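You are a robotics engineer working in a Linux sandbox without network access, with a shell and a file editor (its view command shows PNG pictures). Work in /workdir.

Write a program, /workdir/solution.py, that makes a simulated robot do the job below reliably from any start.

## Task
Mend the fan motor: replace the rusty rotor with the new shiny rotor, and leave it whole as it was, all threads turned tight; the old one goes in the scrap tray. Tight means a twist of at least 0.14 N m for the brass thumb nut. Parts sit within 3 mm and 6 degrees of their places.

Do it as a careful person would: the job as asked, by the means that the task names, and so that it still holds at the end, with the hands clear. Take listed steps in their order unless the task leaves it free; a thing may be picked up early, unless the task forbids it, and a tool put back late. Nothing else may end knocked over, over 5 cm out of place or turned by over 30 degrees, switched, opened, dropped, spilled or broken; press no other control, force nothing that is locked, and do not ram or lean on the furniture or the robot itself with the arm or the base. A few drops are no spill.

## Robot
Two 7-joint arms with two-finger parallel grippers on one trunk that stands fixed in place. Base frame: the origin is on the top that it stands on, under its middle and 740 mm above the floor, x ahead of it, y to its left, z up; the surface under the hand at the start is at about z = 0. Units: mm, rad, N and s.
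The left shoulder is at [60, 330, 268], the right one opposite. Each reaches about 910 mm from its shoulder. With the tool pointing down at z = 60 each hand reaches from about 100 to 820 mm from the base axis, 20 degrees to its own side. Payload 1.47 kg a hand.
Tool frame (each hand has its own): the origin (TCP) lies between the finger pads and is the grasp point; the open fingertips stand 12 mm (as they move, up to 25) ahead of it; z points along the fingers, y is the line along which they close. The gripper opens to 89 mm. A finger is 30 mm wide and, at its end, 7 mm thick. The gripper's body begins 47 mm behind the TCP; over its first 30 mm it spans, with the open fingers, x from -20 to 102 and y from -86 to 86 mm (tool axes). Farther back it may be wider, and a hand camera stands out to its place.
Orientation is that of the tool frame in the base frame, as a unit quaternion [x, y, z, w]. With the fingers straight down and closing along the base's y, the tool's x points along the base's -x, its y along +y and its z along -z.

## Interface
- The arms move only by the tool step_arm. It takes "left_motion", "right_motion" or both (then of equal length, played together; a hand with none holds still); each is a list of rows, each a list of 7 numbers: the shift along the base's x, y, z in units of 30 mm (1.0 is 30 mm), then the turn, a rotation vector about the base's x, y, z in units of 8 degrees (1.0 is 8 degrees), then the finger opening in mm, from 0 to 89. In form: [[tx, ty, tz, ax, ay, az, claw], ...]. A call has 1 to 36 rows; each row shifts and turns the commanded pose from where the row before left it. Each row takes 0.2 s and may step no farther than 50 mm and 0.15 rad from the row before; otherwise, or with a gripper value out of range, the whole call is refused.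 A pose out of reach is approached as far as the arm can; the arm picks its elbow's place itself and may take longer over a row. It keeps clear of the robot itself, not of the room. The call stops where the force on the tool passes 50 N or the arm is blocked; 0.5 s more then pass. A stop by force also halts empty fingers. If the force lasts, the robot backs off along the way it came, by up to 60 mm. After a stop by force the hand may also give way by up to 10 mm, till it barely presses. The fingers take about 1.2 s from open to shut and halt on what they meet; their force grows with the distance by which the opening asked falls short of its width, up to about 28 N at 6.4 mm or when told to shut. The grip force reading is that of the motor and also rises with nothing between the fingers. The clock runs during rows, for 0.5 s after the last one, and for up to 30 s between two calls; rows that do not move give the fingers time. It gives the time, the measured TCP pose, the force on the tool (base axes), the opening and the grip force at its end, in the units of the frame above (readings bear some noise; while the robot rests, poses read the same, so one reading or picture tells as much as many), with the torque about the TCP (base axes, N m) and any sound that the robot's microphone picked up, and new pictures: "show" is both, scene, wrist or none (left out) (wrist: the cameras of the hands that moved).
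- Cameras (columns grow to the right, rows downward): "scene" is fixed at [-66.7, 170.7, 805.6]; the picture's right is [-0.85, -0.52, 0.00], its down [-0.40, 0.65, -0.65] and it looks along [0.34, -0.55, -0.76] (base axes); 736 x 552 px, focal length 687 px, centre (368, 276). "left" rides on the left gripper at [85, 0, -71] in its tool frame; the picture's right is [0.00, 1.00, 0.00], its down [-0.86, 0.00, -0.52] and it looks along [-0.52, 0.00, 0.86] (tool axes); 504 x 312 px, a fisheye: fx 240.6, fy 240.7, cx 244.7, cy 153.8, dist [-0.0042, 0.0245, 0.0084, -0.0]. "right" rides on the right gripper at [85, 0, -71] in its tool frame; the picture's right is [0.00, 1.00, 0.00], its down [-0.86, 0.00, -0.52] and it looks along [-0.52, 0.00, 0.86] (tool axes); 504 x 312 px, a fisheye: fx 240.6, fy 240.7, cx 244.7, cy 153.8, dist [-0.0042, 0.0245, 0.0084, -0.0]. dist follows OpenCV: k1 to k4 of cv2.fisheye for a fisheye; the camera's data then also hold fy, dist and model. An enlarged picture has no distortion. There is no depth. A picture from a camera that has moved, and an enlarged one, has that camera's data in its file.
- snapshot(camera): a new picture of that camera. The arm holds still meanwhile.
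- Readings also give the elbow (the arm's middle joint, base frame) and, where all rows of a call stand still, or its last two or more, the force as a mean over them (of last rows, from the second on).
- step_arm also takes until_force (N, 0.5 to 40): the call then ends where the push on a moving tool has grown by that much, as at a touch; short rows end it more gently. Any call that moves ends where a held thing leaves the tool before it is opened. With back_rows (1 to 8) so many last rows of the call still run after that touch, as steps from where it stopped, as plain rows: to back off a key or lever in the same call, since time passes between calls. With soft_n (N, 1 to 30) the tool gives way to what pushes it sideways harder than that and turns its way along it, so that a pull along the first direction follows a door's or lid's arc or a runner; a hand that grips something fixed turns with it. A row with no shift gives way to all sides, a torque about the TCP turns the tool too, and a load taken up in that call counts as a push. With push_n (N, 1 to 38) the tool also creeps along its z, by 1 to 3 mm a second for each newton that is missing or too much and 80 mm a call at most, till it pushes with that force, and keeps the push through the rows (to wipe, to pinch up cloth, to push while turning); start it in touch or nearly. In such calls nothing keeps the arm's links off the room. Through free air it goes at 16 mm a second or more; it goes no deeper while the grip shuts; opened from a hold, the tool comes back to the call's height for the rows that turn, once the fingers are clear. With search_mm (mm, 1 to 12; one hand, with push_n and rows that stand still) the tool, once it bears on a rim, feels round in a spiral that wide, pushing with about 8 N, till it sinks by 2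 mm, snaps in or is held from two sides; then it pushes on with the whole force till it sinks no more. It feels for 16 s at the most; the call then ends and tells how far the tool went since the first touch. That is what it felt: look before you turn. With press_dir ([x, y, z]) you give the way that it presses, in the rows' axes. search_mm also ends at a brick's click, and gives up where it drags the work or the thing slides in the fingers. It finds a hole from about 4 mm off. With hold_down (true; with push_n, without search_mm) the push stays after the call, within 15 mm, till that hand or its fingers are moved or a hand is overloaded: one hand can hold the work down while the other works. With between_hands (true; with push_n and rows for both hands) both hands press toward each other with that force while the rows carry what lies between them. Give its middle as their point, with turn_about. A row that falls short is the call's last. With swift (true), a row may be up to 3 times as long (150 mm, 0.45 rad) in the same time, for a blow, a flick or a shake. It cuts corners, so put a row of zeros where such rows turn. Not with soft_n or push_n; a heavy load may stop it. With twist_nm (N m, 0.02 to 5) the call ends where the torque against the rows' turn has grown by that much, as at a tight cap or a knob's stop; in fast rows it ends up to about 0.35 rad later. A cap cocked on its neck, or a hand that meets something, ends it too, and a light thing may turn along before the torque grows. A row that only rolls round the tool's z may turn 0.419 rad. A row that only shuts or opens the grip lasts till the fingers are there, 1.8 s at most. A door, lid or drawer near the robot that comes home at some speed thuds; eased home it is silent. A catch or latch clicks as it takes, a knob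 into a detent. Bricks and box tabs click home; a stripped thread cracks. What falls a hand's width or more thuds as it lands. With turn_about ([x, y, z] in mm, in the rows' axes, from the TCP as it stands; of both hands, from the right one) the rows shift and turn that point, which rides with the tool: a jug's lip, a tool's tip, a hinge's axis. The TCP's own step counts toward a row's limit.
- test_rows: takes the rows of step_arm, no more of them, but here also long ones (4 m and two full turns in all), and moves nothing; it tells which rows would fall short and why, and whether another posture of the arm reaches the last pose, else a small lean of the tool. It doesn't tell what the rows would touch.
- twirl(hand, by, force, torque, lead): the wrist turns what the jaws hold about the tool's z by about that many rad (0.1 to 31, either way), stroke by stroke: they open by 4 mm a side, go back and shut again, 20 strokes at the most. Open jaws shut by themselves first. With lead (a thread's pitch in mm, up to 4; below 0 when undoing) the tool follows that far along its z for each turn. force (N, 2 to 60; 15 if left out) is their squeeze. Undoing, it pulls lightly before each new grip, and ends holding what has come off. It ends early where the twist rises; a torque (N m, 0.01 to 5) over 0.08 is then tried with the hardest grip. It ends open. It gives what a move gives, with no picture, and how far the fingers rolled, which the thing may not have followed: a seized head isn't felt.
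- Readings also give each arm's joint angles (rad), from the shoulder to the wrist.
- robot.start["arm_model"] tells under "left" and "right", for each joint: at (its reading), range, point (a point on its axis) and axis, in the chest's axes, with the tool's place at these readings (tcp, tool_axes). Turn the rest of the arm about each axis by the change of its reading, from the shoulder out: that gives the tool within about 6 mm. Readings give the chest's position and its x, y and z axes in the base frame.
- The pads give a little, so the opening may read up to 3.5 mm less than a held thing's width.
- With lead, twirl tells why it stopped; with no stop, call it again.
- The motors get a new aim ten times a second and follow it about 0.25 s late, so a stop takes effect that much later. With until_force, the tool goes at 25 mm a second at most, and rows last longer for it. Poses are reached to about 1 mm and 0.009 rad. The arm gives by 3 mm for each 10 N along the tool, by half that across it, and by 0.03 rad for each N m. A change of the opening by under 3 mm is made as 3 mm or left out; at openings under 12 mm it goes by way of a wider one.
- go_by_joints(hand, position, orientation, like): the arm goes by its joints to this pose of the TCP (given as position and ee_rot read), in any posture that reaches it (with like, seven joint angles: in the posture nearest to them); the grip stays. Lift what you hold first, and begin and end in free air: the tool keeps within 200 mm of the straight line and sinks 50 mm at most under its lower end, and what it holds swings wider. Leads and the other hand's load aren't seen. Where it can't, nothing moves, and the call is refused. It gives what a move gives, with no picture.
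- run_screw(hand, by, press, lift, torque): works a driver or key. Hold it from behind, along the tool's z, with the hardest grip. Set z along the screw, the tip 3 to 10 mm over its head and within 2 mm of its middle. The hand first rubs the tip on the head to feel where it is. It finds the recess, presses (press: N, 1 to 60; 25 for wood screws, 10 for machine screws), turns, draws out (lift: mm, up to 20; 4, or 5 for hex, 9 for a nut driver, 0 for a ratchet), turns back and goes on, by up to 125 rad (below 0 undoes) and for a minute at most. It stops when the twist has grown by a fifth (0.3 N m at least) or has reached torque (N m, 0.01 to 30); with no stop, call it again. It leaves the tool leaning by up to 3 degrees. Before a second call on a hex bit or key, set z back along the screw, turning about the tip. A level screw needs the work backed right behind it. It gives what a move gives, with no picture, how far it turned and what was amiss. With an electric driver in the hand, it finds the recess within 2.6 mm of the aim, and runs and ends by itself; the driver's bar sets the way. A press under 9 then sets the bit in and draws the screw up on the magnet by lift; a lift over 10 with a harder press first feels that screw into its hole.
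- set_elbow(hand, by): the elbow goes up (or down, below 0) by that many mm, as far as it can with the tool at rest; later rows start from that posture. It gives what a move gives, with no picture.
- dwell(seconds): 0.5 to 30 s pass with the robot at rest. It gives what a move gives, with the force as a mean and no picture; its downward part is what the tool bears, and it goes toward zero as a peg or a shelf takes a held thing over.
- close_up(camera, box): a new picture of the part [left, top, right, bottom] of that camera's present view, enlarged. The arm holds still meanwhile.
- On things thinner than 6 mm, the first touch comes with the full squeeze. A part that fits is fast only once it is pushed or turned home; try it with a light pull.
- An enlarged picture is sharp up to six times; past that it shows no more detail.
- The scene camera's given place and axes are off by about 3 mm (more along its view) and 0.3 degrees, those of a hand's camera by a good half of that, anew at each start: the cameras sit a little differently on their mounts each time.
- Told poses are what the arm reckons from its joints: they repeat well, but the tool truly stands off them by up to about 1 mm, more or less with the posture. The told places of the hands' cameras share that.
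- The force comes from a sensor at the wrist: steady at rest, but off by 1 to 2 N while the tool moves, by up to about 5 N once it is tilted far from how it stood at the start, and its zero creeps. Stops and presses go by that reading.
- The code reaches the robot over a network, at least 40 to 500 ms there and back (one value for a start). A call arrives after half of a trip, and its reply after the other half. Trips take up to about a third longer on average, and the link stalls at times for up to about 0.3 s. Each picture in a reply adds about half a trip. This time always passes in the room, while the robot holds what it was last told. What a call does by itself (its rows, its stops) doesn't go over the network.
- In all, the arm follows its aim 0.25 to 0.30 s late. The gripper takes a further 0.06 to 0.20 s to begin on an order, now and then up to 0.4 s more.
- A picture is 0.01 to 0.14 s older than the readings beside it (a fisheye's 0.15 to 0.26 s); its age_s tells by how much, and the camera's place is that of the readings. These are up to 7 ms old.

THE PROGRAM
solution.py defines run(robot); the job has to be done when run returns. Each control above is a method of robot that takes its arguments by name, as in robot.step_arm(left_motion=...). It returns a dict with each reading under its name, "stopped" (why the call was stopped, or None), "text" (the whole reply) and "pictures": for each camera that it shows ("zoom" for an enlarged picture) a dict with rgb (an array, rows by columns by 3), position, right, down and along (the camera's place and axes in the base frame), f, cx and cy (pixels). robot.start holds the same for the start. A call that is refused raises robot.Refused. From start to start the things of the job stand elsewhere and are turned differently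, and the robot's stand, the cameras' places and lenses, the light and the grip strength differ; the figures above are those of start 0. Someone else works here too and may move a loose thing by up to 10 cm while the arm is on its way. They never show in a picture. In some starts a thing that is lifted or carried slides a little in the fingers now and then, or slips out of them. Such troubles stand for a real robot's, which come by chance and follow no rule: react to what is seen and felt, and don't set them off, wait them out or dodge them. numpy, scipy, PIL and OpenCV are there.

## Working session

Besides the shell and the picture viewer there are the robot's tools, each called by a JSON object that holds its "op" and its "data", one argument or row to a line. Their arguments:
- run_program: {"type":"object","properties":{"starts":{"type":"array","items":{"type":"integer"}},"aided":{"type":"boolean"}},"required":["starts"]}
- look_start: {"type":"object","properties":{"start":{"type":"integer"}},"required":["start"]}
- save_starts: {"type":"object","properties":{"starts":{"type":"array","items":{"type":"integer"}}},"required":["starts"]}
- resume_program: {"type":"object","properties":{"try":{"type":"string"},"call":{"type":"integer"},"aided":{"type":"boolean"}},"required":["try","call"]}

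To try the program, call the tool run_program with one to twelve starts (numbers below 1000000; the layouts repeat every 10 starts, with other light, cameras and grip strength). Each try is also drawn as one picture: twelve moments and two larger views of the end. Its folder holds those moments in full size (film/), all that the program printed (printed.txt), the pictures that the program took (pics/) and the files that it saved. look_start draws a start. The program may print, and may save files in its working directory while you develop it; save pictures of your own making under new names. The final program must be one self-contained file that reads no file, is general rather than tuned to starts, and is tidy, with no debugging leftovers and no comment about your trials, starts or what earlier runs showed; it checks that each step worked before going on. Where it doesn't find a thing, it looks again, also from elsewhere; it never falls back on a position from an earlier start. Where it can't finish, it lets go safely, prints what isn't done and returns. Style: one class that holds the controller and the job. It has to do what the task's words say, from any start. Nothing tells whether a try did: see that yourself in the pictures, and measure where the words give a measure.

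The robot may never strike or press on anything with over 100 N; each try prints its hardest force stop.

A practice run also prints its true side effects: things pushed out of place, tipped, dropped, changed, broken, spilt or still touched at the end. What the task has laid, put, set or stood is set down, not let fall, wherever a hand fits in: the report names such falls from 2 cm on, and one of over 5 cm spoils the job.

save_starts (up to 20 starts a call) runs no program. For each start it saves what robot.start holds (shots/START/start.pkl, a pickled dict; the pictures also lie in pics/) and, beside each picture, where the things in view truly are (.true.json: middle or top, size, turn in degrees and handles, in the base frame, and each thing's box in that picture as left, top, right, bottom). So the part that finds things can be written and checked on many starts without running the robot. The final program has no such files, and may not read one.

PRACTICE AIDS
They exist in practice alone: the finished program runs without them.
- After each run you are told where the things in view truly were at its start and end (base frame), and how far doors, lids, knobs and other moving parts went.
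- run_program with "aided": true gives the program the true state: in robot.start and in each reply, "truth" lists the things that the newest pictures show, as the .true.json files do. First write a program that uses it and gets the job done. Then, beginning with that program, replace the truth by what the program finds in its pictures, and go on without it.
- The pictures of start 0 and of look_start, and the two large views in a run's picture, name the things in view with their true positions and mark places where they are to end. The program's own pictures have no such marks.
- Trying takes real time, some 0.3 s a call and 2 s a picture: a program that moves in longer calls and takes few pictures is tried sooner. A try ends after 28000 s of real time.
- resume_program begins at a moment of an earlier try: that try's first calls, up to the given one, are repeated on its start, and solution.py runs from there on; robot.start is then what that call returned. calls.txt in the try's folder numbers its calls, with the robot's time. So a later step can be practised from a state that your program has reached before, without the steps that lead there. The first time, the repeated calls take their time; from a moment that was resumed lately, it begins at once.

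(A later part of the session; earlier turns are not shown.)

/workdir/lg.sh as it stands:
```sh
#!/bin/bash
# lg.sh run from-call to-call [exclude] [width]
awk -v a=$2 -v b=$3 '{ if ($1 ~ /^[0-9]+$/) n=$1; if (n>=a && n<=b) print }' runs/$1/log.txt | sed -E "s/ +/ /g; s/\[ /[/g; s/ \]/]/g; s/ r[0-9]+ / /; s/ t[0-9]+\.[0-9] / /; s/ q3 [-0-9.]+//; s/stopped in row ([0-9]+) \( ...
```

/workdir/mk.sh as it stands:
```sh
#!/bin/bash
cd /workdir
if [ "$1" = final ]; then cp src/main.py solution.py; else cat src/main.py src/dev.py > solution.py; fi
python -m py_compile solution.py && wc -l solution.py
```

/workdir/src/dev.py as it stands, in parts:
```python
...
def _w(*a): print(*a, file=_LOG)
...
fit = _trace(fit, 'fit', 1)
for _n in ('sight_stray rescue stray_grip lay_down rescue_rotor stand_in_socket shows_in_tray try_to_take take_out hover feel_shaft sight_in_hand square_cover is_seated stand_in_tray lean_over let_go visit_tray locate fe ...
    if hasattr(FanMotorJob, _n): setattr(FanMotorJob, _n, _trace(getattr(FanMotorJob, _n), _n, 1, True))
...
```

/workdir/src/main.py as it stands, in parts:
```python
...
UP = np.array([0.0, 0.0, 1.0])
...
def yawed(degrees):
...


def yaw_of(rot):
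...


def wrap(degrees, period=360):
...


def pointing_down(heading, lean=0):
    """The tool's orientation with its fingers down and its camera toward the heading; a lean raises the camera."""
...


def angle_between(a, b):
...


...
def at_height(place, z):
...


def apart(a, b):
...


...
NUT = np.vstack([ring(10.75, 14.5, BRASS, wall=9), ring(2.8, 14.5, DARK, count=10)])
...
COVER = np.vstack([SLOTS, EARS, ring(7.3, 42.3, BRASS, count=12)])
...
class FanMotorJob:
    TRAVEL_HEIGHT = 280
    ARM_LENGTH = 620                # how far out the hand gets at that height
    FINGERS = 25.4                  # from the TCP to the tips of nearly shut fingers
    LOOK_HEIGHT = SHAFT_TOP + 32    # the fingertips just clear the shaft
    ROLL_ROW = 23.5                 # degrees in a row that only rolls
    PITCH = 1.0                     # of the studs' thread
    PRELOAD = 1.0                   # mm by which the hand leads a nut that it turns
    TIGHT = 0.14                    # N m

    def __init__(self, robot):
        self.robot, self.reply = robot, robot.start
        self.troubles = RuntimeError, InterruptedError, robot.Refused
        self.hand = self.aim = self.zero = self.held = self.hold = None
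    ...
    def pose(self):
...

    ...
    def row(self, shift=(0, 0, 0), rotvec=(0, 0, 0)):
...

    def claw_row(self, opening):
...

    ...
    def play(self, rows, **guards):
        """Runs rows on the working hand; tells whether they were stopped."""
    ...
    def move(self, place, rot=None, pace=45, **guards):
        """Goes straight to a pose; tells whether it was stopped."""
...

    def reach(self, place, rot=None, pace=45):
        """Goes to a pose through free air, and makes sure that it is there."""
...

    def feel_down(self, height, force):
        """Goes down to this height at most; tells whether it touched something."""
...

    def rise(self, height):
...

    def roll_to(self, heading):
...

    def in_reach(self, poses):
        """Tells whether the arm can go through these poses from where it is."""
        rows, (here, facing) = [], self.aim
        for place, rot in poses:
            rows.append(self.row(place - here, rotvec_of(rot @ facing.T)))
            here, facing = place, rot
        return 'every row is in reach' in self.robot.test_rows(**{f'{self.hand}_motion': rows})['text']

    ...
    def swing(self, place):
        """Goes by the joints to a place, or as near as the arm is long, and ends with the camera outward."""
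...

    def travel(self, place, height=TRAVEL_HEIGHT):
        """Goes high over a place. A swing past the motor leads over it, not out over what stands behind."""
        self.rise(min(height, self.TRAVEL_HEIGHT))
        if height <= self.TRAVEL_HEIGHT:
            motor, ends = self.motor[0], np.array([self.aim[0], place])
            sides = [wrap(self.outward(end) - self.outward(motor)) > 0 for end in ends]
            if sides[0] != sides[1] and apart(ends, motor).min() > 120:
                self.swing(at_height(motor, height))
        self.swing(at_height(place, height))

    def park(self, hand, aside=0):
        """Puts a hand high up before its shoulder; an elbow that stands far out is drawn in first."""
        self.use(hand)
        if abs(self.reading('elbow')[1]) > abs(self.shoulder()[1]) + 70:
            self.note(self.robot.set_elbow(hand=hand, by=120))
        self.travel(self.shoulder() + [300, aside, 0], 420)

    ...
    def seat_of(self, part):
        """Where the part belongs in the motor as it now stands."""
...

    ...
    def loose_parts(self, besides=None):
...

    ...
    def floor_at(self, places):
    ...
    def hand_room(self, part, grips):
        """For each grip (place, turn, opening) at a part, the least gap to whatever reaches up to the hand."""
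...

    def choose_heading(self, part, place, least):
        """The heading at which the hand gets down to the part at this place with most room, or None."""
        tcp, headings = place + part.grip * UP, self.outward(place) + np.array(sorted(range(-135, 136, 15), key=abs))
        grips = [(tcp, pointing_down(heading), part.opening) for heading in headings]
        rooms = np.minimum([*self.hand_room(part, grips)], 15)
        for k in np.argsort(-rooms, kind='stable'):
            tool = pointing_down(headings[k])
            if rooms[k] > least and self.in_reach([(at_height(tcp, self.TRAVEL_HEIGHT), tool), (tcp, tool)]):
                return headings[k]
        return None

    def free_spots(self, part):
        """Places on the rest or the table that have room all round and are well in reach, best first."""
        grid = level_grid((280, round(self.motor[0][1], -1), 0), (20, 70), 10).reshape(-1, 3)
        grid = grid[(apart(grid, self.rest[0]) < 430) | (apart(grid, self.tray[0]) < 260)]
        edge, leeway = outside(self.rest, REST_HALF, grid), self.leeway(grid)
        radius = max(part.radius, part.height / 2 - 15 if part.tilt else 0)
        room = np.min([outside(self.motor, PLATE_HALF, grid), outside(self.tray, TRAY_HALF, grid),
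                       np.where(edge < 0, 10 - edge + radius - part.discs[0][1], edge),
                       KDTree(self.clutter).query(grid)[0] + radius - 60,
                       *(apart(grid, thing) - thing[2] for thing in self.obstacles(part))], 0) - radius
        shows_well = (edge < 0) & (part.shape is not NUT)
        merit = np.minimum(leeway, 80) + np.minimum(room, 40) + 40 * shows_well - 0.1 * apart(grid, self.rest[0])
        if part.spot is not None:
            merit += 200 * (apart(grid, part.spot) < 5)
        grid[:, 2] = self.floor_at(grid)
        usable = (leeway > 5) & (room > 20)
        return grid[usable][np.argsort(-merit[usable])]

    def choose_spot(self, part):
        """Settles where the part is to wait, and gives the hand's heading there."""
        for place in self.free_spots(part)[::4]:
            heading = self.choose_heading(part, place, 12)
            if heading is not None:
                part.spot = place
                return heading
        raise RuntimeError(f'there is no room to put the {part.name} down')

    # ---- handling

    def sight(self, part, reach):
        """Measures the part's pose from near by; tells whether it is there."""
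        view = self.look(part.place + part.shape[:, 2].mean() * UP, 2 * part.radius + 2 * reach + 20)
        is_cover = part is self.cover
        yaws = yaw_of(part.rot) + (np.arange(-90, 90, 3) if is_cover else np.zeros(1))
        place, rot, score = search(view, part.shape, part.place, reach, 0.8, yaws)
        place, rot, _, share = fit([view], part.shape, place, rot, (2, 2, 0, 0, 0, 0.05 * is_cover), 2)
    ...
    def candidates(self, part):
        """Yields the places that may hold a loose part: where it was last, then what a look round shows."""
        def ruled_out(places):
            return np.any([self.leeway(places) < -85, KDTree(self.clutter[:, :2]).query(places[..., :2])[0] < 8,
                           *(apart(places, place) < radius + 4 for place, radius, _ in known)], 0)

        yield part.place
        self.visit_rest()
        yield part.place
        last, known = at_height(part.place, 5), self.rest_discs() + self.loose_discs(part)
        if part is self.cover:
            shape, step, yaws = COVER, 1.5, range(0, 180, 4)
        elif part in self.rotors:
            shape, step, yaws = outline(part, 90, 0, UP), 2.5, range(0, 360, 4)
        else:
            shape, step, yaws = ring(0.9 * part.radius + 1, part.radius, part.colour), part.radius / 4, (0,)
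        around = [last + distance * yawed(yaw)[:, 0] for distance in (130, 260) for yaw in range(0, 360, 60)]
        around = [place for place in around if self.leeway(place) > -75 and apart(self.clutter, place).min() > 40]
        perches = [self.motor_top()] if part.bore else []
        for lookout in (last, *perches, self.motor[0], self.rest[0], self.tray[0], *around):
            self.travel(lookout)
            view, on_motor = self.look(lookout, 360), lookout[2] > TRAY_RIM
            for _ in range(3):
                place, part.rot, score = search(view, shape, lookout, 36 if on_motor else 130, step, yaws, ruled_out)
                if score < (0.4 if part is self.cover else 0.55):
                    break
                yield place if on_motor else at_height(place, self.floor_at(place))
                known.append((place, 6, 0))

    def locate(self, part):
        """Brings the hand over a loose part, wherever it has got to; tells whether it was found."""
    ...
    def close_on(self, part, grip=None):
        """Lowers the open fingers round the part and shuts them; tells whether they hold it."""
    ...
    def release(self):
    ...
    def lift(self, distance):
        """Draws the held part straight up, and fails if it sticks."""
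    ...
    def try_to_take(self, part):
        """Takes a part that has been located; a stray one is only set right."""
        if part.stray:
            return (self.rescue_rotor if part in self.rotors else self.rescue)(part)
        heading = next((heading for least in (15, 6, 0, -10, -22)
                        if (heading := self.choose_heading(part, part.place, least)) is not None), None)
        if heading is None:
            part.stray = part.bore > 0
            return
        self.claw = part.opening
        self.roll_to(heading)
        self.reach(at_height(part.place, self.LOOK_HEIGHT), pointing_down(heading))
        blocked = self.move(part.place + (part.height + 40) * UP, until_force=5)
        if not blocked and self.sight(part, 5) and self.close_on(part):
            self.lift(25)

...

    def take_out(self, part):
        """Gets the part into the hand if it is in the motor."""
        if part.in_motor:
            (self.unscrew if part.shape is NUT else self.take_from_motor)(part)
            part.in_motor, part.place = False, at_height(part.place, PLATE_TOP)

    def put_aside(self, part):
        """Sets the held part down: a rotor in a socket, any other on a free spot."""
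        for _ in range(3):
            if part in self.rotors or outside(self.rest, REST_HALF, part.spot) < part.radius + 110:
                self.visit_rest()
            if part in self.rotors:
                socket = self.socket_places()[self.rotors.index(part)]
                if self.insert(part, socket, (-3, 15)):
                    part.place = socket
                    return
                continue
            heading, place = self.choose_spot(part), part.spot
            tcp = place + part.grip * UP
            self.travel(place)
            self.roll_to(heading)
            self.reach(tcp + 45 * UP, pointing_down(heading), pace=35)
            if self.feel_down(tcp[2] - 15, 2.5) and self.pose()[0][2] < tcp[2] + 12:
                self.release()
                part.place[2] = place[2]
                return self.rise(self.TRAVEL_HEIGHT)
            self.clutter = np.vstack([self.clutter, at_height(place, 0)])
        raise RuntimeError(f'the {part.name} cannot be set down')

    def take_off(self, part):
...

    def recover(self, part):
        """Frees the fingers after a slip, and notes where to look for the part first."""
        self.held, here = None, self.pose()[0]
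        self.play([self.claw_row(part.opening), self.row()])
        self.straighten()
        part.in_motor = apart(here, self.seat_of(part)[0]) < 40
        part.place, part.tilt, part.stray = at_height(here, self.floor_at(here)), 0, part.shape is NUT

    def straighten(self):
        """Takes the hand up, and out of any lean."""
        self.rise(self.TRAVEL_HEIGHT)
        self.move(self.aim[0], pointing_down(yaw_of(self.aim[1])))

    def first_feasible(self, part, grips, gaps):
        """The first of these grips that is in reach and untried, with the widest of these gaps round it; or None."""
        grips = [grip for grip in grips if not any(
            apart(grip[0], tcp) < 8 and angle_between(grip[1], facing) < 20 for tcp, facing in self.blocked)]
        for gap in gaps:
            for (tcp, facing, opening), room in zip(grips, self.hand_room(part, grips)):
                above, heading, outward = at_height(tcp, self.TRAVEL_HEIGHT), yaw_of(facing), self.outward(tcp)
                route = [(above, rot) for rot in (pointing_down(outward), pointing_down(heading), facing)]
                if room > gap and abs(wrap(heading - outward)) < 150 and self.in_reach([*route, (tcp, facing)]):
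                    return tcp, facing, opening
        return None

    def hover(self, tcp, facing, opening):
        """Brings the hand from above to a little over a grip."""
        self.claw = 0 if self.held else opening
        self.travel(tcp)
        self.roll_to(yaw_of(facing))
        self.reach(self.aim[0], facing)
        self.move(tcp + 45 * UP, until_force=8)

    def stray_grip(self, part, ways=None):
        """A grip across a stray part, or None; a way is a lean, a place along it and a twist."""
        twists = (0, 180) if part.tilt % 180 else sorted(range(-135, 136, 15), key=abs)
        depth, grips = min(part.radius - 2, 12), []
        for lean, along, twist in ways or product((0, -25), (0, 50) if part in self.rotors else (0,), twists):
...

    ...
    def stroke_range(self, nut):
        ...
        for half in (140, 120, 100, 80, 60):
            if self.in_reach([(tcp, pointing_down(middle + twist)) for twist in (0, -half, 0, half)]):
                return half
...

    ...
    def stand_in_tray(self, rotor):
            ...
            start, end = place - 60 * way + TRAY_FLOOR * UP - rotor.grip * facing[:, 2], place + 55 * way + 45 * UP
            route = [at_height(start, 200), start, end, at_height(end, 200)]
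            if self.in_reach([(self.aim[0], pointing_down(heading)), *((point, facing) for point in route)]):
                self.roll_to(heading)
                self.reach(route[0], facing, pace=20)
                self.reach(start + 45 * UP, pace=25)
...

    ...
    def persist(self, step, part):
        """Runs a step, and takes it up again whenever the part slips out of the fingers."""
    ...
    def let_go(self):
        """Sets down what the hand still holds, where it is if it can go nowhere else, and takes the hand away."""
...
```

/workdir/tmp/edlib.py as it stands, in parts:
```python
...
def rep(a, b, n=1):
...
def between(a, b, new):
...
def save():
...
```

View /workdir/tmp/a.png

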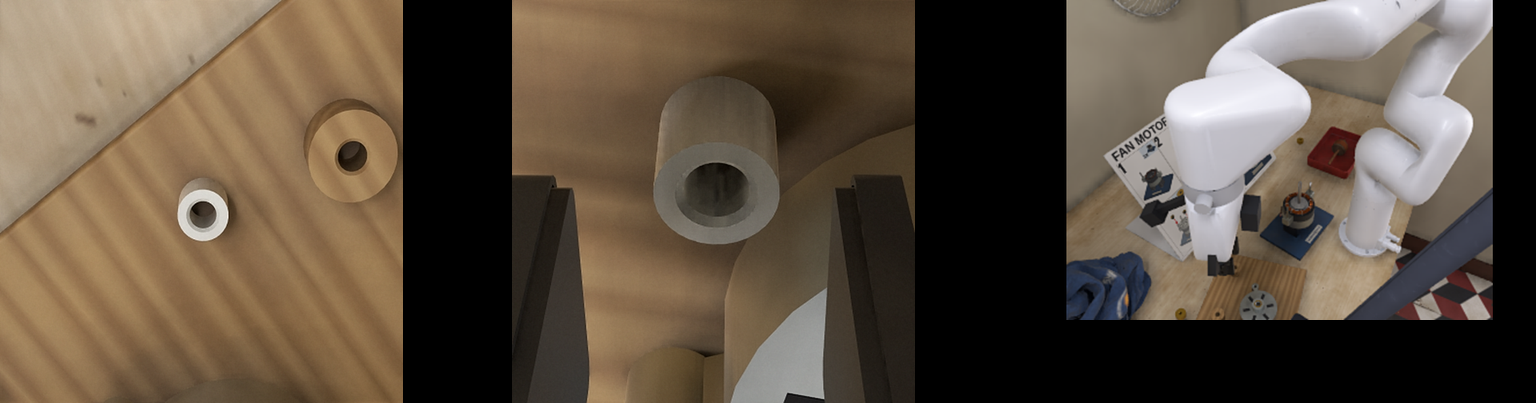

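```bash
cd /workdir && ./lg.sh 031_start83 226 283 'test|close_up|-> fit|choose_heading' 150; grep -n "T leaflet\|T .*leaflet" runs/031_start83/log.txt | head
```

```text
 226 step3 [185.1 -146.7 280.2] yaw55.7/tilt0.1 F [-0.1 -0.2 0.] T [0.03 -0.01 -0.01] op 27.6 0.1 
 227 go_b [370.6 -460.1 279.6] yaw-22.7/tilt0.1 F [-0.1 0.2 -0.1] T [-0.02 0. 0.] op 27.6 0.0 
== sight cover 12
 -> search arr100 [370.6 -459.69 0.] 12 => ([369.8 -458.89 0.] yaw-28.2 0.96)
 -> sight => True
 -> locate => True
== try_to_take cover
 231 step3 [371. -459.5 279.4] yaw-82.8/tilt0.3 F [0. -0.2 0.1] T [0.02 0. 0.] op 39.6 0.0 
 232 step2 [370. -459. 198.1] yaw-82.5/tilt0.2 F [-0.2 -0.4 0.5] T [0.07 -0.03 -0.01] op 39.6 0.1 
 233 step3 [369.9 -459.2 82.2] yaw-82.5/tilt0.2 F [0. 0.1 0.2] T [-0.01 0. 0.] op 39.6 0.1 uf5 
 T cover (378,-479,21,151,0)
== sight cover 5
 T cover (407,-551,21,150,0)
 -> search arr100 [369.62 -459.22 0.] 5 => ([364.82 -454.42 0.] yaw-40.4 0.07)
 -> sight => False
== locate cover
 236 step6 [369.8 -458.9 280.2] yaw-82.5/tilt0.2 F [-0.4 -0.1 -0.1] T [0.02 -0.07 -0.01] op 39.6 0.1 
 237 go_b [369.9 -459.5 279.3] yaw-22.7/tilt0.2 F [-0.1 0. 0.2] T [0. -0.01 0.] op 39.6 0.1 
== sight cover 12
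 -> search arr100 [369.62 -459.22 0.] 12 => ([363.22 -463.22 0.] yaw-112.4 0.04)
 -> sight => False
== visit_rest
 240 go_b [184.8 -147.1 280.2] yaw55.9/tilt0.3 F [-0.1 0.1 0.2] T [0. -0.02 0.] op 39.6 0.2 
 241 go_b [193. 153.5 279.8] yaw74.7/tilt0.2 F [-0.2 0. 0.1] T [0. -0.04 -0.01] op 39.6 0.0 
 244 go_b [185.1 -147.2 279.6] yaw55.9/tilt0.1 F [-0.2 -0.1 0.4] T [0.01 -0.04 0.] op 39.6 0.1 
 245 go_b [369.7 -459.6 279.8] yaw-23.0/tilt0.3 F [-0.1 -0.2 0.2] T [0.03 -0.01 0.] op 39.6 0.0 
== sight cover 12
 -> search arr100 [369.62 -459.22 0.] 12 => ([363.22 -461.62 0.] yaw-112.4 0.04)
 -> sight => False
 248 go_b [369.8 -459.1 279.8] yaw-22.8/tilt0.2 F [-0.1 -0.2 0.] T [0.03 -0.02 0.] op 39.6 0.1 
 -> search arr100 [369.62 -459.22 5.] 130 => ([407.12 -550.72 5.] yaw152.0 0.85)
 251 go_b [407.6 -551.7 279.7] yaw-32.4/tilt0.4 F [-0.5 -0.3 0.2] T [0.03 -0.09 0.] op 39.6 0.0 
== sight cover 12
 -> search arr100 [407.12 -550.72 0.] 12 => ([407.12 -551.52 0.] yaw149.0 0.93)
 -> sight => True
 -> locate => True
== try_to_take cover
 255 step2 [407. -551.2 279.6] yaw-77.8/tilt0.2 F [0. -0.3 0.1] T [0.05 0. 0.] op 39.6 0.0 
 256 step2 [407.7 -550.9 198.] yaw-77.7/tilt0.5 F [0.2 0. 0.1] T [-0.01 0. 0.] op 39.6 0.1 
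 257 step3 [406.9 -550.5 82.4] yaw-77.7/tilt0.5 F [0.2 -0.1 0.4] T [0.02 0.02 0.] op 39.6 0.0 uf5 
== sight cover 5
 -> search arr100 [407.08 -551.66 0.] 5 => ([407.08 -551.66 0.] yaw150.4 0.68)
 -> sight => True
== close_on cover
 260 step1 [407. -551.5 82.3] yaw-77.7/tilt0.5 F [-0.1 -0.1 0.5] T [0.01 -0.01 0.] op 39.6 0.1 
 261 step1 [407.4 -550.2 55.5] yaw-77.7/tilt0.5 F [-0.2 -0.1 0.4] T [0.02 -0.03 0.] op 39.6 0.0 uf4 
 262 step2 [407.4 -550.2 55.6] yaw-77.7/tilt0.5 F [0.1 -0.1 0.4] T [-0.01 -0.04 0.] op 23.1 27.8 
 -> close_on => True
 263 step1 [407.2 -550.7 80.7] yaw-77.7/tilt0.5 F [0.2 -0.2 -0.5] T [0.02 0.02 -0.01] op 23.1 27.4 uf9 
 T cover (407,-552,46,150,0)
== visit_motor
 264 step6 [406.8 -551. 280.5] yaw-77.7/tilt0.4 F [-0.2 -0.2 -0.4] T [0.03 -0.04 0.] op 23.1 27.4 
 T cover (407,-552,246,150,0)
 265 go_b [185.1 -147.2 279.5] yaw55.7/tilt0.2 F [0. -0.2 -0.5] T [0.02 -0.01 0.] op 23.1 28.0 
 T cover (186,-145,245,-80,3)
 T fan motor leaflet (441,-102,133,-92,0)
== insert cover [184.53 -146.82 90.] (-2 8)
 268 step8 [185. -147.5 279.6] yaw-117.8/tilt0.1 F [0. -0.1 -0.8] T [0.02 -0.01 0.] op 23.1 27.9 
 T cover (184,-150,245,106,3)
 269 step1 [185.2 -145.7 275.3] yaw-117.6/tilt0.5 F [0. -0.1 -0.4] T [0.02 -0.01 0.01] op 23.1 27.1 
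 T cover (184,-148,241,107,4)
 270 step2 [185.3 -145.4 217.2] yaw-117.6/tilt0.4 F [-0.2 -0.2 -0.1] T [0.05 -0.03 0.01] op 23.1 28.1 
 T cover (183,-148,183,107,4)
== square_cover 163.61
== sight_in_hand
== sight cover 6
 -> search arr100 [184.56 -146.65 161.6] 6 => ([182.96 -148.25 161.6] yaw107.5 0.53)
 -> sight => False
 -> sight_in_hand => 0.00
 273 step20 [184.8 -145.6 179.2] yaw-117.5/tilt0.5 F [-1.4 -0.1 0.5] T [-0.03 -0.03 0.1] op 23.1 28.2 uf4 TOUCH12
 T shiny rotor (184,-148,103,-99,0)
 T nylon spacer (184,-148,103,-54,0)
 T cover (183,-148,145,107,3)
 274 step2 [184.3 -144.5 177.6] yaw-120.5/tilt0.3 F [-1.3 -1.5 7.] T [-0.13 -0.05 0.15] op 23.1 28.3 {'push_n': 4, 'search_mm': 3} the right tool went
 T fan motor body (184,-148,63,-70,0)
 T shiny rotor (184,-147,103,-101,1)
 T nylon spacer (184,-147,103,-56,1)
 T cover (183,-147,144,107,3)
 275 step1 [184.3 -144.6 177.6] yaw-120.5/tilt0.5 F [0.6 2.6 1.7] T [0.04 -0.17 0.02] op 23.1 27.9 
 T nylon spacer (184,-147,103,-57,1)
== square_cover 163.61
== sight_in_hand
== sight cover 6
 -> search arr100 [184.19 -145.68 121.99] 6 => ([184.19 -147.28 121.99] yaw107.6 0.51)
 -> sight => False
 -> sight_in_hand => 0.00
 278 step1 [184.1 -145. 177.7] yaw-120.4/tilt0.6 F [0.1 2.4 3.] T [0.02 -0.14 0.05] op 23.1 27.9 uf9 
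 T cover (183,-148,144,107,3)
 279 step1 [184.5 -144.6 177.4] yaw-118.2/tilt0.4 F [0.2 2. 2.9] T [0.01 -0.1 -0.11] op 23.1 27.5 
 T cover (183,-147,144,109,4)
 280 step10 [184.4 -144.5 177.1] yaw-118.0/tilt0.7 F [0.9 0.8 0.5] T [0.01 -0.07 0.06] op 23.1 27.6 uf4 TOUCH2
 T cover (183,-147,143,109,4)
 281 step2 [185.7 -145.1 145.2] yaw-116.7/tilt0.8 F [0.2 -0.4 0.7] T [0.08 -0.04 0.05] op 23.1 28.1 {'push_n': 4, 'search_mm': 4} the right tool went 
 T shiny rotor (184,-147,103,-101,0)
 T nylon spacer (184,-148,103,-57,0)
 T cover (184,-147,112,110,1)
 282 step1 [185.7 -145.3 145.7] yaw-116.7/tilt0.8 F [0.2 -0.2 -0.8] T [0.01 -0.03 0.02] op 23.1 27.9 
 T shiny rotor (184,-148,103,-101,0)
== square_cover 163.61
== sight_in_hand
== sight cover 6
 T shiny rotor (184,-147,103,-101,0)
6:        T fan motor leaflet (430,-140,133,-96,0)
581:        T fan motor leaflet (441,-102,133,-92,0)
```

```bash
cd /workdir
for f in runs/0{15,17,18,31}_start*/log.txt; do grep -H -B3 -A3 "left the tool" $f | grep -E "left the tool| T (brass|nylon|motor end|shiny|rusty)|== " | sed -E 's/ +/ /g; s/runs\///; s/\/log.txt//; s/F \[.*op/op/; s/stopped in row ([0-9]+).*/row \1/' | cut -c1-150; done 2>/dev/null | head -90
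```

```text
015_start45- T brass thumb nut (186,-36,258,-120,0) (208,-308,122,-91,0)
015_start45: 57 go_b t116.3 r187 [169.9 43.8 280. ] yaw73.3/tilt0.3 opped (right hand): the held thing left the tool; the commanded pose is now the me
015_start45- T brass thumb nut (170,46,18,-124,0) (208,-308,122,-91,0)
015_start48- T motor end cover (231,-303,111,-104,0)
015_start48: 107 step2 t219.9 r339 [ 231.2 -303.2 182.4] yaw8.9/tilt0.1 opped in row 2 (right hand): the held thing left the tool; the commanded pose 
015_start48- T motor end cover (232,-304,112,-104,0)
015_start48- T rusty rotor (231,-303,104,-104,0)
015_start49- T motor end cover (227,44,111,-112,0)
015_start49: 113 step2 t248.9 r379 [225.8 44.1 175.5] yaw-60.1/tilt0.2 opped in row 2 (left hand): the held thing left the tool; the commanded pose is
015_start49- T motor end cover (226,44,111,-112,1)
015_start49- T rusty rotor (226,44,104,-112,1)
017_start64- T shiny rotor (285,329,100,129,0)
017_start64-== visit_motor
017_start64: 236 step4 t492.1 r1204 [282.9 330.1 249.1] yaw134.7/tilt0.2 opped in row 4 (left hand): the held thing left the tool; the commanded pose 
017_start64- T shiny rotor (285,329,75,134,0)
017_start64-== recover shiny rotor
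017_start64- T motor end cover (280,578,21,26,0)
017_start64: 297 step1 t579.6 r1370 [279.8 578.2 79.3] yaw48.4/tilt0.1 opped in row 1 (left hand): the held thing left the tool; the commanded pose is
017_start64-== recover cover
017_start67- T brass thumb nut (300,10,8,13,0) (215,-368,142,1,0)
017_start67-== put_aside second nut
017_start67-== visit_rest
017_start67: 89 step4 t205.2 r560 [ 215.1 -368.4 278.9] yaw126.0/tilt0.4 opped in row 4 (right hand): the held thing left the tool; the commanded pose
017_start67- T brass thumb nut (300,10,8,13,0) (215,-369,127,-3,0)
017_start67-== recover second nut
017_start67- T nylon spacer (159,-30,256,-84,0)
017_start67- T nylon spacer (160,-29,62,-84,0)
017_start67: 158 step16 t322.9 r826 [160.3 -29.1 65.5] yaw-18.3/tilt0.2 opped in row 6 (right hand): the held thing left the tool; the commanded pose 
017_start67- T nylon spacer (159,-29,18,-90,0)
017_start67-== recover spacer
018_start64- T nylon spacer (160,609,8,34,0)
018_start64: 203 step1 t364.5 r727 [160.4 609.5 55.7] yaw70.3/tilt0.2 opped in row 1 (left hand): the held thing left the tool; the commanded pose is 
018_start64- T nylon spacer (161,626,8,5,90)
018_start64-== recover spacer
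031_start67- T motor end cover (329,-469,45,118,0)
031_start67-== visit_motor
031_start67: 229 step6 t422.2 r1055 [ 328.5 -469.2 212.1] yaw-162.1/tilt0.3 opped in row 5 (right hand): the held thing left the tool; the commanded p
031_start67- T motor end cover (304,-440,21,119,0)
031_start67-== recover cover
031_start80- T brass thumb nut (209,-240,143,-11,0) (206,-336,122,-92,0)
031_start80-== put_aside first nut
031_start80-== visit_rest
031_start80: 51 step4 t102.7 r321 [ 208.7 -240.5 278.2] yaw170.9/tilt0.5 opped in row 4 (right hand): the held thing left the tool; the commanded pose
031_start80- T brass thumb nut (191,-240,111,61,81) (206,-336,122,-92,0)
031_start80-== recover first nut
031_start87- T brass thumb nut (299,30,8,14,0) (270,79,32,-26,0)
031_start87-== visit_motor
031_start87: 257 step7 t466.9 r1156 [269.5 79.4 173.7] yaw108.1/tilt0.1 opped in row 4 (right hand): the held thing left the tool; the commanded pose 
031_start87- T brass thumb nut (299,30,8,14,0) (269,78,8,-27,0)
031_start87-== recover second nut
```

```bash
cd /workdir/tmp && cat edlib.py && cat > e70.py <<'E'
from edlib import *
between('''    def travel(self, place, height=TRAVEL_HEIGHT):''', '''    def park(self''', '''    def route(self, start, end):
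        """Places to swing through, so that the hand does not sweep out over what stands behind the work."""
        ends, shoulder = np.array([start, end]), self.shoulder()
        radius = max(apart(ends.mean(0), shoulder), 230)
        if apart(ends, shoulder).mean() < radius + 35:
            return [end]
        via = shoulder + radius * yawed(self.outward(ends.mean(0)))[:, 0]
        return self.route(start, via) + self.route(via, end)

    def travel(self, place, height=TRAVEL_HEIGHT):
        """Goes high over a place."""
        self.rise(min(height, self.TRAVEL_HEIGHT))
        for stop in self.route(self.aim[0], place) if height <= self.TRAVEL_HEIGHT else [place]:
            self.swing(at_height(stop, height))

''')
between('''    def choose_heading(self, part, place, least):''', '''    def free_spots(self''', '''    def first_feasible(self, part, grips, gaps):
        """The first of these grips that is in reach and untried, with the widest of these gaps round it; or None."""
        grips = [grip for grip in grips if not any(
            apart(grip[0], tcp) < 8 and angle_between(grip[1], facing) < 20 for tcp, facing in self.blocked)]
        for wider, gap in zip((np.inf, *gaps), gaps):
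            for (tcp, facing, opening), room in zip(grips, self.hand_room(part, grips)):
                above, heading, outward = at_height(tcp, self.TRAVEL_HEIGHT), yaw_of(facing), self.outward(tcp)
                poses = [(above, rot) for rot in (pointing_down(outward), pointing_down(heading), facing)]
                if gap < room <= wider and abs(wrap(heading - outward)) < 150 and self.in_reach(*poses, (tcp, facing)):
                    return tcp, facing, opening
        return None

    def upright_grip(self, part, place, gaps):
        """A grip from straight above at the part as it would stand at this place, or None."""
        facings = [pointing_down(self.outward(place) + twist) for twist in self.TWISTS]
        return self.first_feasible(part, [(place + part.grip * UP, facing, part.opening) for facing in facings], gaps)

''')
between('''    def first_feasible(self, part, grips, gaps):
        """The first of these grips that is in reach and untried, with the widest of these gaps round it; or None."""
        grips = [grip for grip in grips if not any(
            apart(grip[0], tcp) < 8 and angle_between(grip[1], facing) < 20 for tcp, facing in self.blocked)]
        for gap in gaps:''', '''    def hover(self''', '')
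rep('''    def in_reach(self, poses):''', '''    def in_reach(self, *poses):''')
rep('''if self.in_reach([(tcp, pointing_down(middle + twist)) for twist in (0, -half, 0, half)]):''',
    '''if self.in_reach(*((tcp, pointing_down(middle + twist)) for twist in (0, -half, 0, half))):''')
rep('''            route = [at_height(start, 200), start, end, at_height(end, 200)]
            if self.in_reach([(self.aim[0], pointing_down(heading)), *((point, facing) for point in route)]):
                self.roll_to(heading)
                self.reach(route[0], facing, pace=20)''', '''            path = [at_height(start, 200), start, end, at_height(end, 200)]
            if self.in_reach((self.aim[0], pointing_down(heading)), *((point, facing) for point in path)):
                self.roll_to(heading)
                self.reach(path[0], facing, pace=20)''')
rep('''    ROLL_ROW = 23.5 ''', '''    TWISTS = sorted(range(-135, 136, 15), key=abs)
    ROLL_ROW = 23.5 ''')
rep('''else sorted(range(-135, 136, 15), key=abs)''', '''else self.TWISTS''')
between('''    def choose_spot(self, part):''', '''    # ---- handling''', '''    def choose_spot(self, part):
        """Settles where the part is to wait, and gives the grip at it there."""
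        for place in self.free_spots(part)[::4]:
            if grip := self.upright_grip(part, place, (14, 12)):
                part.spot = place
                return grip
        raise RuntimeError(f'there is no room to put the {part.name} down')

''')
between('''        heading = next((heading for least in''', '''    def take_out(self''', '''        if not (grip := self.upright_grip(part, part.place, (14, 9, 5, 2, -2, -6, -12, -22))):
            part.stray = part.bore > 0
            return
        tcp, facing, self.claw = grip
        self.roll_to(yaw_of(facing))
        self.reach(at_height(tcp, self.LOOK_HEIGHT), facing)
        if self.move(part.place + (part.height + 40) * UP, until_force=5):
            self.blocked.append((tcp, facing))
        elif self.sight(part, 5) and self.close_on(part):
            self.lift(25)

    def make_room(self, part, place):
        """Finds the other loose parts round a place anew; a free hand takes away a larger one that is in the way."""
        for other in self.loose_parts(part):
            if other not in self.rotors and apart(other.place, place) < 200 and self.locate(other):
                if not self.held and other.radius > part.radius and apart(other.place, place) < other.radius + 15:
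                    self.take_off(other)

    def pick_up(self, part):
        """Takes a part from the rest or the table."""
        for _ in range(10):
            if not self.locate(part):
                raise RuntimeError(f'the {part.name} is not to be seen')
            hindrances = len(self.blocked)
            self.try_to_take(part)
            if self.held:
                return
            if len(self.blocked) > hindrances:
                self.make_room(part, part.place)
        raise RuntimeError(f'the {part.name} cannot be picked up')

''')
between('''            heading, place = self.choose_spot(part), part.spot''', '''        raise RuntimeError(f'the {part.name} cannot be set down')''', '''            tcp, facing, _ = self.choose_spot(part)
            self.travel(tcp)
            self.roll_to(yaw_of(facing))
            self.reach(tcp + 45 * UP, facing, pace=35)
            if self.feel_down(tcp[2] - 15, 2.5) and self.pose()[0][2] < tcp[2] + 12:
                self.release()
                part.place[2] = part.spot[2]
                return self.rise(self.TRAVEL_HEIGHT)
            self.clutter = np.vstack([self.clutter, at_height(tcp, 0)])
            self.make_room(part, tcp)
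''')
save()
E
python e70.py && cd .. && awk 'length>120' src/main.py; ./mk.sh dev; grep -n "choose_heading" src/main.py; cat mkres.py tmp/xlib.py tmp/x2.py
```

```text
s = open('/workdir/src/main.py').read()
def rep(a, b, n=1):
    global s
    assert s.count(a) == n, (s.count(a), a)
    s = s.replace(a, b)
def between(a, b, new):
    global s
    i = s.index(a); j = s.index(b, i)
    s = s[:i] + new + s[j:]
def save():
    compile(s, 'main', 'exec'); open('/workdir/src/main.py', 'w').write(s)
1405 solution.py
"""mkres.py RUN  |  mkres.py experiment.py RUN:CALL ... : builds solution.py that resumes with the job's state at those calls"""
import sys, pickle, zlib, base64
if len(sys.argv) < 3: print(' '.join('%d:%s(%s)' % k for k in pickle.load(open(f'runs/{sys.argv[1]}/states.pkl', 'rb'))[0])); sys.exit()
out = []
for a in sys.argv[2:]:
    run, n = a.split(':'); n = int(n)
    states, start = pickle.load(open(f'runs/{run}/states.pkl', 'rb'))
    key = [k for k in states if k[0] == n][0]
    refused = k = 0
    for l in open(f'runs/{run}/log.txt'):
        w = l.split()
        if w and w[0].isdigit(): k = int(w[0])
        if 'REFUSED' in l and k < n: refused += 1
    t = [float(l.split()[1]) for l in open(f'runs/{run}/calls.txt') if l.split()[0] == str(n)][0]
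    out.append((t, n, states[key], start)); print(run, key, 'call', n, t)
blob = base64.b64encode(zlib.compress(pickle.dumps(out), 9))
open('solution.py', 'w').write(open('src/main.py').read() + open('src/dev.py').read() + f'_RESUME = {blob!r}\n' + open(sys.argv[1]).read())
def _drop(self, part, place, height, heading=None, lean=0):
    place = at_height(place, 0)
    self.travel(place)
    heading = self.outward(place) + (heading or 0)
    self.roll_to(heading)
    self.reach(self.aim[0], pointing_down(heading, lean))
    self.move(at_height(place, height), pace=25)
    self.held = None
    _w('#### DROP', part.name)
    self.recover(part)
def _try(self, step, part):
    try: self.persist(step, part); print('ok', part.name, self.robot.n)
    except RuntimeError as e: print(e, self.robot.n); self.let_go()
def _drop(self, part, place, height, heading=None, lean=0):
    place = at_height(place, 0)
    self.travel(place)
    heading = self.outward(place) + (heading or 0)
    self.roll_to(heading)
    self.reach(self.aim[0], pointing_down(heading, lean))
    self.move(at_height(place, height), pace=25)
    self.held = None
    _w('#### DROP', part.name)
    self.recover(part)
def _try(self, step, part):
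    try: self.persist(step, part); print('ok', part.name, self.robot.n)
    except RuntimeError as e: print(e, self.robot.n); self.let_go()
def _run(self):
    a, b = {140: (((270, -410), 150, -60, 12), ((260, -170), 150, 0, 12)), 143: (((270, -220), 279), ((250, 20), 150, 60, 12)), 130: (((200, -170), 279), ((260, 160), 150, 40, 12))}[self.robot.n]
    r = self.old_rotor
    r.seat = self.new_rotor.seat = at_height(self.cover.seat[0], ROTOR_SEAT), np.eye(3)
    self.take_out(r)
    _drop(self, r, *a)
    _try(self, self.scrap, r)
    r = self.new_rotor
    self.pick_up(r)
    _drop(self, r, *b)
    _try(self, self.put_on, r)
FanMotorJob.run = _run
```

```bash
cd /workdir/tmp && cat > e71.py <<'E'
from edlib import *
between('''    def recover(self, part):''', '''    def straighten(self):''', '''    def recover(self):
        """Frees the fingers after a slip, and notes where to look for the part first."""
        part, self.held, (here, facing) = self.held, None, self.pose()
        self.play([self.claw_row(part.opening), self.row()])
        self.straighten()
        part.place, part.rot = at_height(here, self.floor_at(here)), yawed(yaw_of(facing @ self.hold[1]))
        part.in_motor, part.tilt, part.stray = apart(here, self.seat_of(part)[0]) < 40, 0, part.shape is NUT

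''')
rep('''                self.recover(part)
''', '''                self.recover()
''')
rep('''shape, step, yaws = COVER, 1.5, range(0, 180, 4)''', '''shape, step, yaws = COVER, 1.5, yaw_of(part.rot) + np.arange(-90, 90, 4)''')
save()
E
python e71.py && cd .. && sed -i 's/choose_heading survey/make_room upright_grip survey/' src/dev.py && cat > tmp/xlib.py <<'E'
def _drop(self, part, place, height, heading=None, lean=0):
    place = at_height(place, 0)
    self.travel(place)
    heading = self.outward(place) + (heading or 0)
    self.roll_to(heading)
    self.reach(self.aim[0], pointing_down(heading, lean))
    self.move(at_height(place, height), pace=25)
    _w('#### DROP', part.name)
    self.recover()
def _try(self, step, part):
    try: self.persist(step, part); print('ok', part.name, self.robot.n)
    except RuntimeError as e: print(e, self.robot.n); self.let_go()
E
cat tmp/xlib.py > tmp/x5.py; cat >> tmp/x5.py <<'E'
def _run(self):
    if self.spacer.in_motor == False: _try(self, self.put_on, self.spacer)
    _try(self, self.put_on, self.cover)
FanMotorJob.run = _run
E
python mkres.py 031_start85 | tr ' ' '\n' | grep -A1 put_on; python mkres.py 031_start83 | tr ' ' '\n' | grep -A1 -E "put_on|pick_up" | tr '\n' ' '
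```

```text
177:put_on(shiny
rotor)
--
203:put_on(spacer)
203:pick_up(spacer)
176:put_on(shiny rotor) 176:pick_up(shiny rotor) -- 202:put_on(spacer) 202:pick_up(spacer) 220:insert(spacer) 225:put_on(cover) 225:pick_up(cover) 267:insert(cover) 289:put_on(second nut) 289:pick_up(second nut) -- 348:put_on(first nut) 348:pick_up(first nut) 
```

```bash
cd /workdir && grep -n "def recover\|def route\|def make_room\|def upright_grip" src/main.py && python mkres.py tmp/x5.py 031_start85:203 031_start83:225 && python -m py_compile solution.py
```

```text
481:    def route(self, start, end):
709:    def upright_grip(self, part, place, gaps):
881:    def make_room(self, part, place):
1011:    def recover(self):
031_start85 (203, 'put_on', 'spacer') call 203 379.5
031_start83 (225, 'put_on', 'cover') call 225 389.4
```

{"op": "resume_program", "data": {
  "try": "031_start85",
  "call": 203,
  "aided": true
}}

```text
start 85: the program ran to its end; ended at 534 s after 103 calls; force stops 0; side effects: none; picture: runs/032_start85/film.png
truly, at the start (base frame, mm): fan motor body middle [210.0, -261.0, 63.0], turned -92.0 degrees; shiny rotor middle [257.0, -70.0, 75.0], turned -70.0 degrees; motor end cover middle [210.0, -261.0, 111.0], turned -92.0 degrees; brass thumb nut middle [212.0, -213.0, 122.0], turned -92.0 degrees; brass thumb nut middle [209.0, -309.0, 122.0], turned -92.0 degrees; rusty rotor middle [210.0, -261.0, 103.0], turned -92.0 degrees; scrap tray top [253.0, -564.0, 4.0], turned -86.0 degrees; blue work t-shirt middle [443.0, 166.0, 43.0], its own corners (two of the hem, then the upper outer ends) [[568.0, 113.0, 2.0], [449.0, 169.0, 1.0], [458.0, 300.0, 1.0], [466.0, 56.0, 1.0]], the middle of its top edge [323.0, 185.0, 4.0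], 14% lying open; fan motor leaflet middle [485.0, -229.0, 133.0], turned -87.0 degrees; scrap tray middle [253.0, -564.0, 16.0], turned -86.0 degrees; motor parts rest middle [186.0, -37.0, 15.0], turned -70.0 degrees
truly, at the end (base frame, mm): fan motor body middle [210.0, -260.0, 63.0], turned -92.0 degrees; shiny rotor middle [210.0, -260.0, 103.0], turned -99.0 degrees; motor end cover middle [210.0, -260.0, 111.0], turned -92.0 degrees; brass thumb nut middle [290.0, 70.0, 8.0], turned 3.0 degrees; brass thumb nut middle [380.0, -550.0, 8.0], turned 27.0 degrees; rusty rotor middle [251.0, -550.0, 26.0], turned -175.0 degrees; scrap tray top [253.0, -564.0, 4.0], turned -86.0 degrees; fan motor leaflet middle [485.0, -229.0, 133.0], turned -87.0 degrees; motor parts rest middle [186.0, -37.0, 15.0], turned -70.0 degrees; scrap tray middle [253.0, -564.0, 16.0], turned -86.0 degrees; blue work t-shirt middle [443.0, 166.0, 43.0], its own corners (two of the hem, then the upper outer ends) [[568.0, 113.0, 2.0], [449.0, 169.0, 1.0], [458.0, 300.0, 1.0], [466.0, 56.0, 1.0]], the middle of its top edge [323.0, 185.0, 4.0], 14% lying open
ok spacer 279
ok cover 306
calls 306 t 533.2 real 303
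```

{"op": "resume_program", "data": {
  "try": "031_start83",
  "call": 225,
  "aided": true
}}

```text
start 83: the program ran to its end; ended at 459 s after 55 calls; force stops 0; side effects: none; picture: runs/033_start83/film.png
truly, at the start (base frame, mm): fan motor body middle [185.0, -146.0, 63.0], turned -70.0 degrees; shiny rotor middle [251.0, 100.0, 75.0], turned -87.0 degrees; motor end cover middle [185.0, -146.0, 111.0], turned -70.0 degrees; brass thumb nut middle [168.0, -101.0, 122.0], turned -70.0 degrees; brass thumb nut middle [201.0, -191.0, 122.0], turned -70.0 degrees; rusty rotor middle [185.0, -146.0, 103.0], turned -70.0 degrees; scrap tray top [192.0, -399.0, 4.0], turned -89.0 degrees; fan motor leaflet middle [430.0, -140.0, 133.0], turned -96.0 degrees; blue work t-shirt middle [481.0, 287.0, 43.0], its own corners (two of the hem, then the upper outer ends) [[596.0, 214.0, 2.0], [487.0, 289.0, 1.0], [518.0, 417.0, 1.0], [485.0, 175.0, 1.0]], the middle of its top edge [366.0, 325.0, 4.0], 14% lying open; motor parts rest middle [192.0, 152.0, 15.0], turned -87.0 degrees
truly, at the end (base frame, mm): fan motor body middle [184.0, -147.0, 63.0], turned -70.0 degrees; shiny rotor middle [185.0, -148.0, 103.0], turned -98.0 degrees; motor end cover middle [185.0, -148.0, 111.0], turned -70.0 degrees; brass thumb nut middle [260.0, -2.0, 8.0], turned -15.0 degrees; brass thumb nut middle [161.0, 9.0, 8.0], turned 173.0 degrees; rusty rotor middle [191.0, -411.0, 26.0], turned -179.0 degrees; scrap tray top [192.0, -399.0, 4.0], turned -89.0 degrees; fan motor leaflet middle [430.0, -140.0, 133.0], turned -96.0 degrees; scrap tray middle [192.0, -399.0, 16.0], turned -89.0 degrees; motor parts rest middle [192.0, 152.0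, 15.0], turned -87.0 degrees; blue work t-shirt middle [481.0, 287.0, 43.0], its own corners (two of the hem, then the upper outer ends) [[596.0, 214.0, 2.0], [487.0, 289.0, 1.0], [518.0, 417.0, 1.0], [485.0, 175.0, 1.0]], the middle of its top edge [366.0, 325.0, 4.0], 14% lying open
ok cover 280
calls 280 t 458.9 real 124
```

```bash
cd /workdir && ./lg.sh 032_start85 203 310 'test|close_up|-> fit|-> search|step|go_b|== sight|-> sight|-> locate|visit' 130 | head -70; ./lg.sh 033_start83 225 290 'test|close_up|-> fit|-> search|step|== sight' 100 | head -50
```

```text
 T nylon spacer (170,29,18,-88,0)
== try_to_take spacer
== upright_grip spacer [169.99 29.51 10.] list8
 -> upright_grip => ([169.99 29.51 41.4] yaw28.0 28)
 T cover (157,-22,31,-45,0)
== close_on spacer
 T cover (157,-21,31,-45,0)
 -> close_on => False
== make_room spacer [170.25 29.54 10.]
== locate first nut
== locate cover
== take_off cover
== take_out cover
== pick_up cover
== locate cover
== try_to_take cover
== upright_grip cover [156.68 -21.14 10.] list8
 -> upright_grip => ([156.68 -21.14 65.] yaw-2.4 40)
== close_on cover
 T cover (157,-22,31,-45,0)
 -> close_on => True
 T cover (157,-22,57,-46,0)
== put_aside cover
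 T cover (158,-22,247,-45,0)
 T cover (186,-37,246,24,0)
 T cover (186,-36,247,24,0)
== choose_spot cover
== upright_grip cover [150. -70. 10.] (14 12)
 -> upright_grip => ([150. -70. 65.] yaw70.9 40)
 -> choose_spot => ([150. -70. 65.] yaw70.9 40)
 T cover (150,-70,246,28,0)
 T cover (150,-71,76,28,0)
 T cover (150,-70,31,28,0)
== release
== locate spacer
== try_to_take spacer
== upright_grip spacer [169.86 29.45 10.] list8
 -> upright_grip => ([169.86 29.45 41.4] yaw-2.0 28)
== close_on spacer
 -> close_on => True
 T nylon spacer (170,29,43,-88,0)
 T nylon spacer (170,28,257,-88,0)
 T nylon spacer (210,-259,257,-61,0)
== insert spacer [210.61 -260.62 95.] (-2 8)
== release
 -> insert => True
== is_seated spacer
 -> is_seated => True
== put_on cover
== pick_up cover
== locate cover
== try_to_take cover
== upright_grip cover [150.3 -69.46 10.] list8
 -> upright_grip => ([150.3 -69.46 65.] yaw70.9 40)
== close_on cover
 -> close_on => True
 T cover (150,-70,56,28,0)
 T cover (150,-70,247,28,0)
 T cover (210,-260,246,-18,0)
 T nylon spacer (211,-260,103,-61,0)
== insert cover [210.01 -259.64 90.] (-2 8)
 T cover (210,-260,246,-92,0)
 T cover (210,-259,242,-92,0)
 T cover (210,-260,182,-92,0)
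== square_cover 162.70
 T cover (210,-260,183,-92,0)
 T cover (210,-259,111,-92,0)
== release
 T cover (210,-260,111,-92,0)
 -> insert => True
 227 go_b [288.8 -301.9 279.8] yaw6.9/tilt0.1 F [0. 0. 0.] T [-0.01 0. 0.] op 27.6 0.0 
 228 go_b [370.4 -460.7 279.4] yaw-22.7/tilt0.5 F [-0.1 -0.2 0.2] T [0.02 -0.01 -0.01] op 27.6 0.1 
 -> sight => True
 -> locate => True
== try_to_take cover
== upright_grip cover [370.01 -459.28 0.] list8
 -> upright_grip => ([370.01 -459.28 55.] yaw-82.6 40)
 T cover (407,-551,21,150,0)
 -> sight => False
== locate cover
 238 go_b [370.1 -459.1 280.4] yaw-22.5/tilt0.3 F [-0.2 0. 0.2] T [0.01 -0.04 -0.01] op 39.6 0.0 
 -> sight => False
== visit_rest
 241 go_b [325.8 -305.7 279.7] yaw5.0/tilt0.1 F [-0.1 0.1 0.5] T [-0.02 -0.02 0.] op 39.6 0.1 
 242 go_b [281.8 -152.1 279.8] yaw38.5/tilt0.3 F [-0.2 0. 0.1] T [0. -0.03 0.] op 39.6 0.1 
 243 go_b [192.2 153.6 279.9] yaw74.6/tilt0.4 F [0.2 -0.4 -0.2] T [0.06 0.02 -0.01] op 39.6 0.0 
 246 go_b [281.1 -153.4 280.] yaw38.9/tilt0.3 F [-0.2 -0.2 0.1] T [0.01 -0.02 -0.01] op 39.6 0.1 
 247 go_b [325.1 -306.4 279.9] yaw4.9 F [-0.2 -0.1 0.1] T [0.01 -0.03 -0.01] op 39.6 0.1 
 248 go_b [370.2 -459.4 280.] yaw-22.6/tilt0.1 F [0. 0.1 0.1] T [-0.01 0.01 0.] op 39.6 0.0 
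 -> sight => False
 251 go_b [370.2 -459.4 280.] yaw-22.5/tilt0.2 F [-0.1 0. 0.1] T [0.01 -0.02 0.] op 39.6 0.1 
 T nylon spacer (185,-147,103,-54,0)
 254 go_b [407.6 -550.4 280.3] yaw-32.3/tilt0.2 F [-0.2 -0.1 0.1] T [0.01 -0.02 0.] op 39.6 0.0 
 -> sight => True
 -> locate => True
== try_to_take cover
== upright_grip cover [407.13 -551.77 0.] list8
 -> upright_grip => ([407.13 -551.77 55.] yaw-77.6 40)
 -> sight => True
== close_on cover
 -> close_on => True
 T cover (407,-552,46,150,0)
== visit_motor
 T cover (407,-551,246,150,0)
 268 go_b [296.1 -349.3 280.] yaw-4.6/tilt0.2 F [0.1 0. -0.3] T [0. 0.02 0.] op 23.1 28.3 
 T cover (295,-349,246,-137,0)
 269 go_b [184.4 -146.6 280.1] yaw55.7/tilt0.3 F [0.2 0. -0.4] T [0.01 0.02 0.01] op 23.1 28.2 
 T cover (184,-147,247,-77,0)
== insert cover [184.66 -146.94 90.] (-2 8)
 T cover (185,-148,241,-70,0)
 T cover (185,-148,182,-70,0)
== square_cover 162.80
 -> sight => True
 -> sight_in_hand => 0.23
 T cover (185,-148,111,-70,0)
== release
 -> insert => True
== is_seated cover
 -> sight => True
 -> is_seated => True
```

```bash
cd /workdir && cp src/main.py src/main_v7.py && ./mk.sh dev
```

```text
1405 solution.py
```

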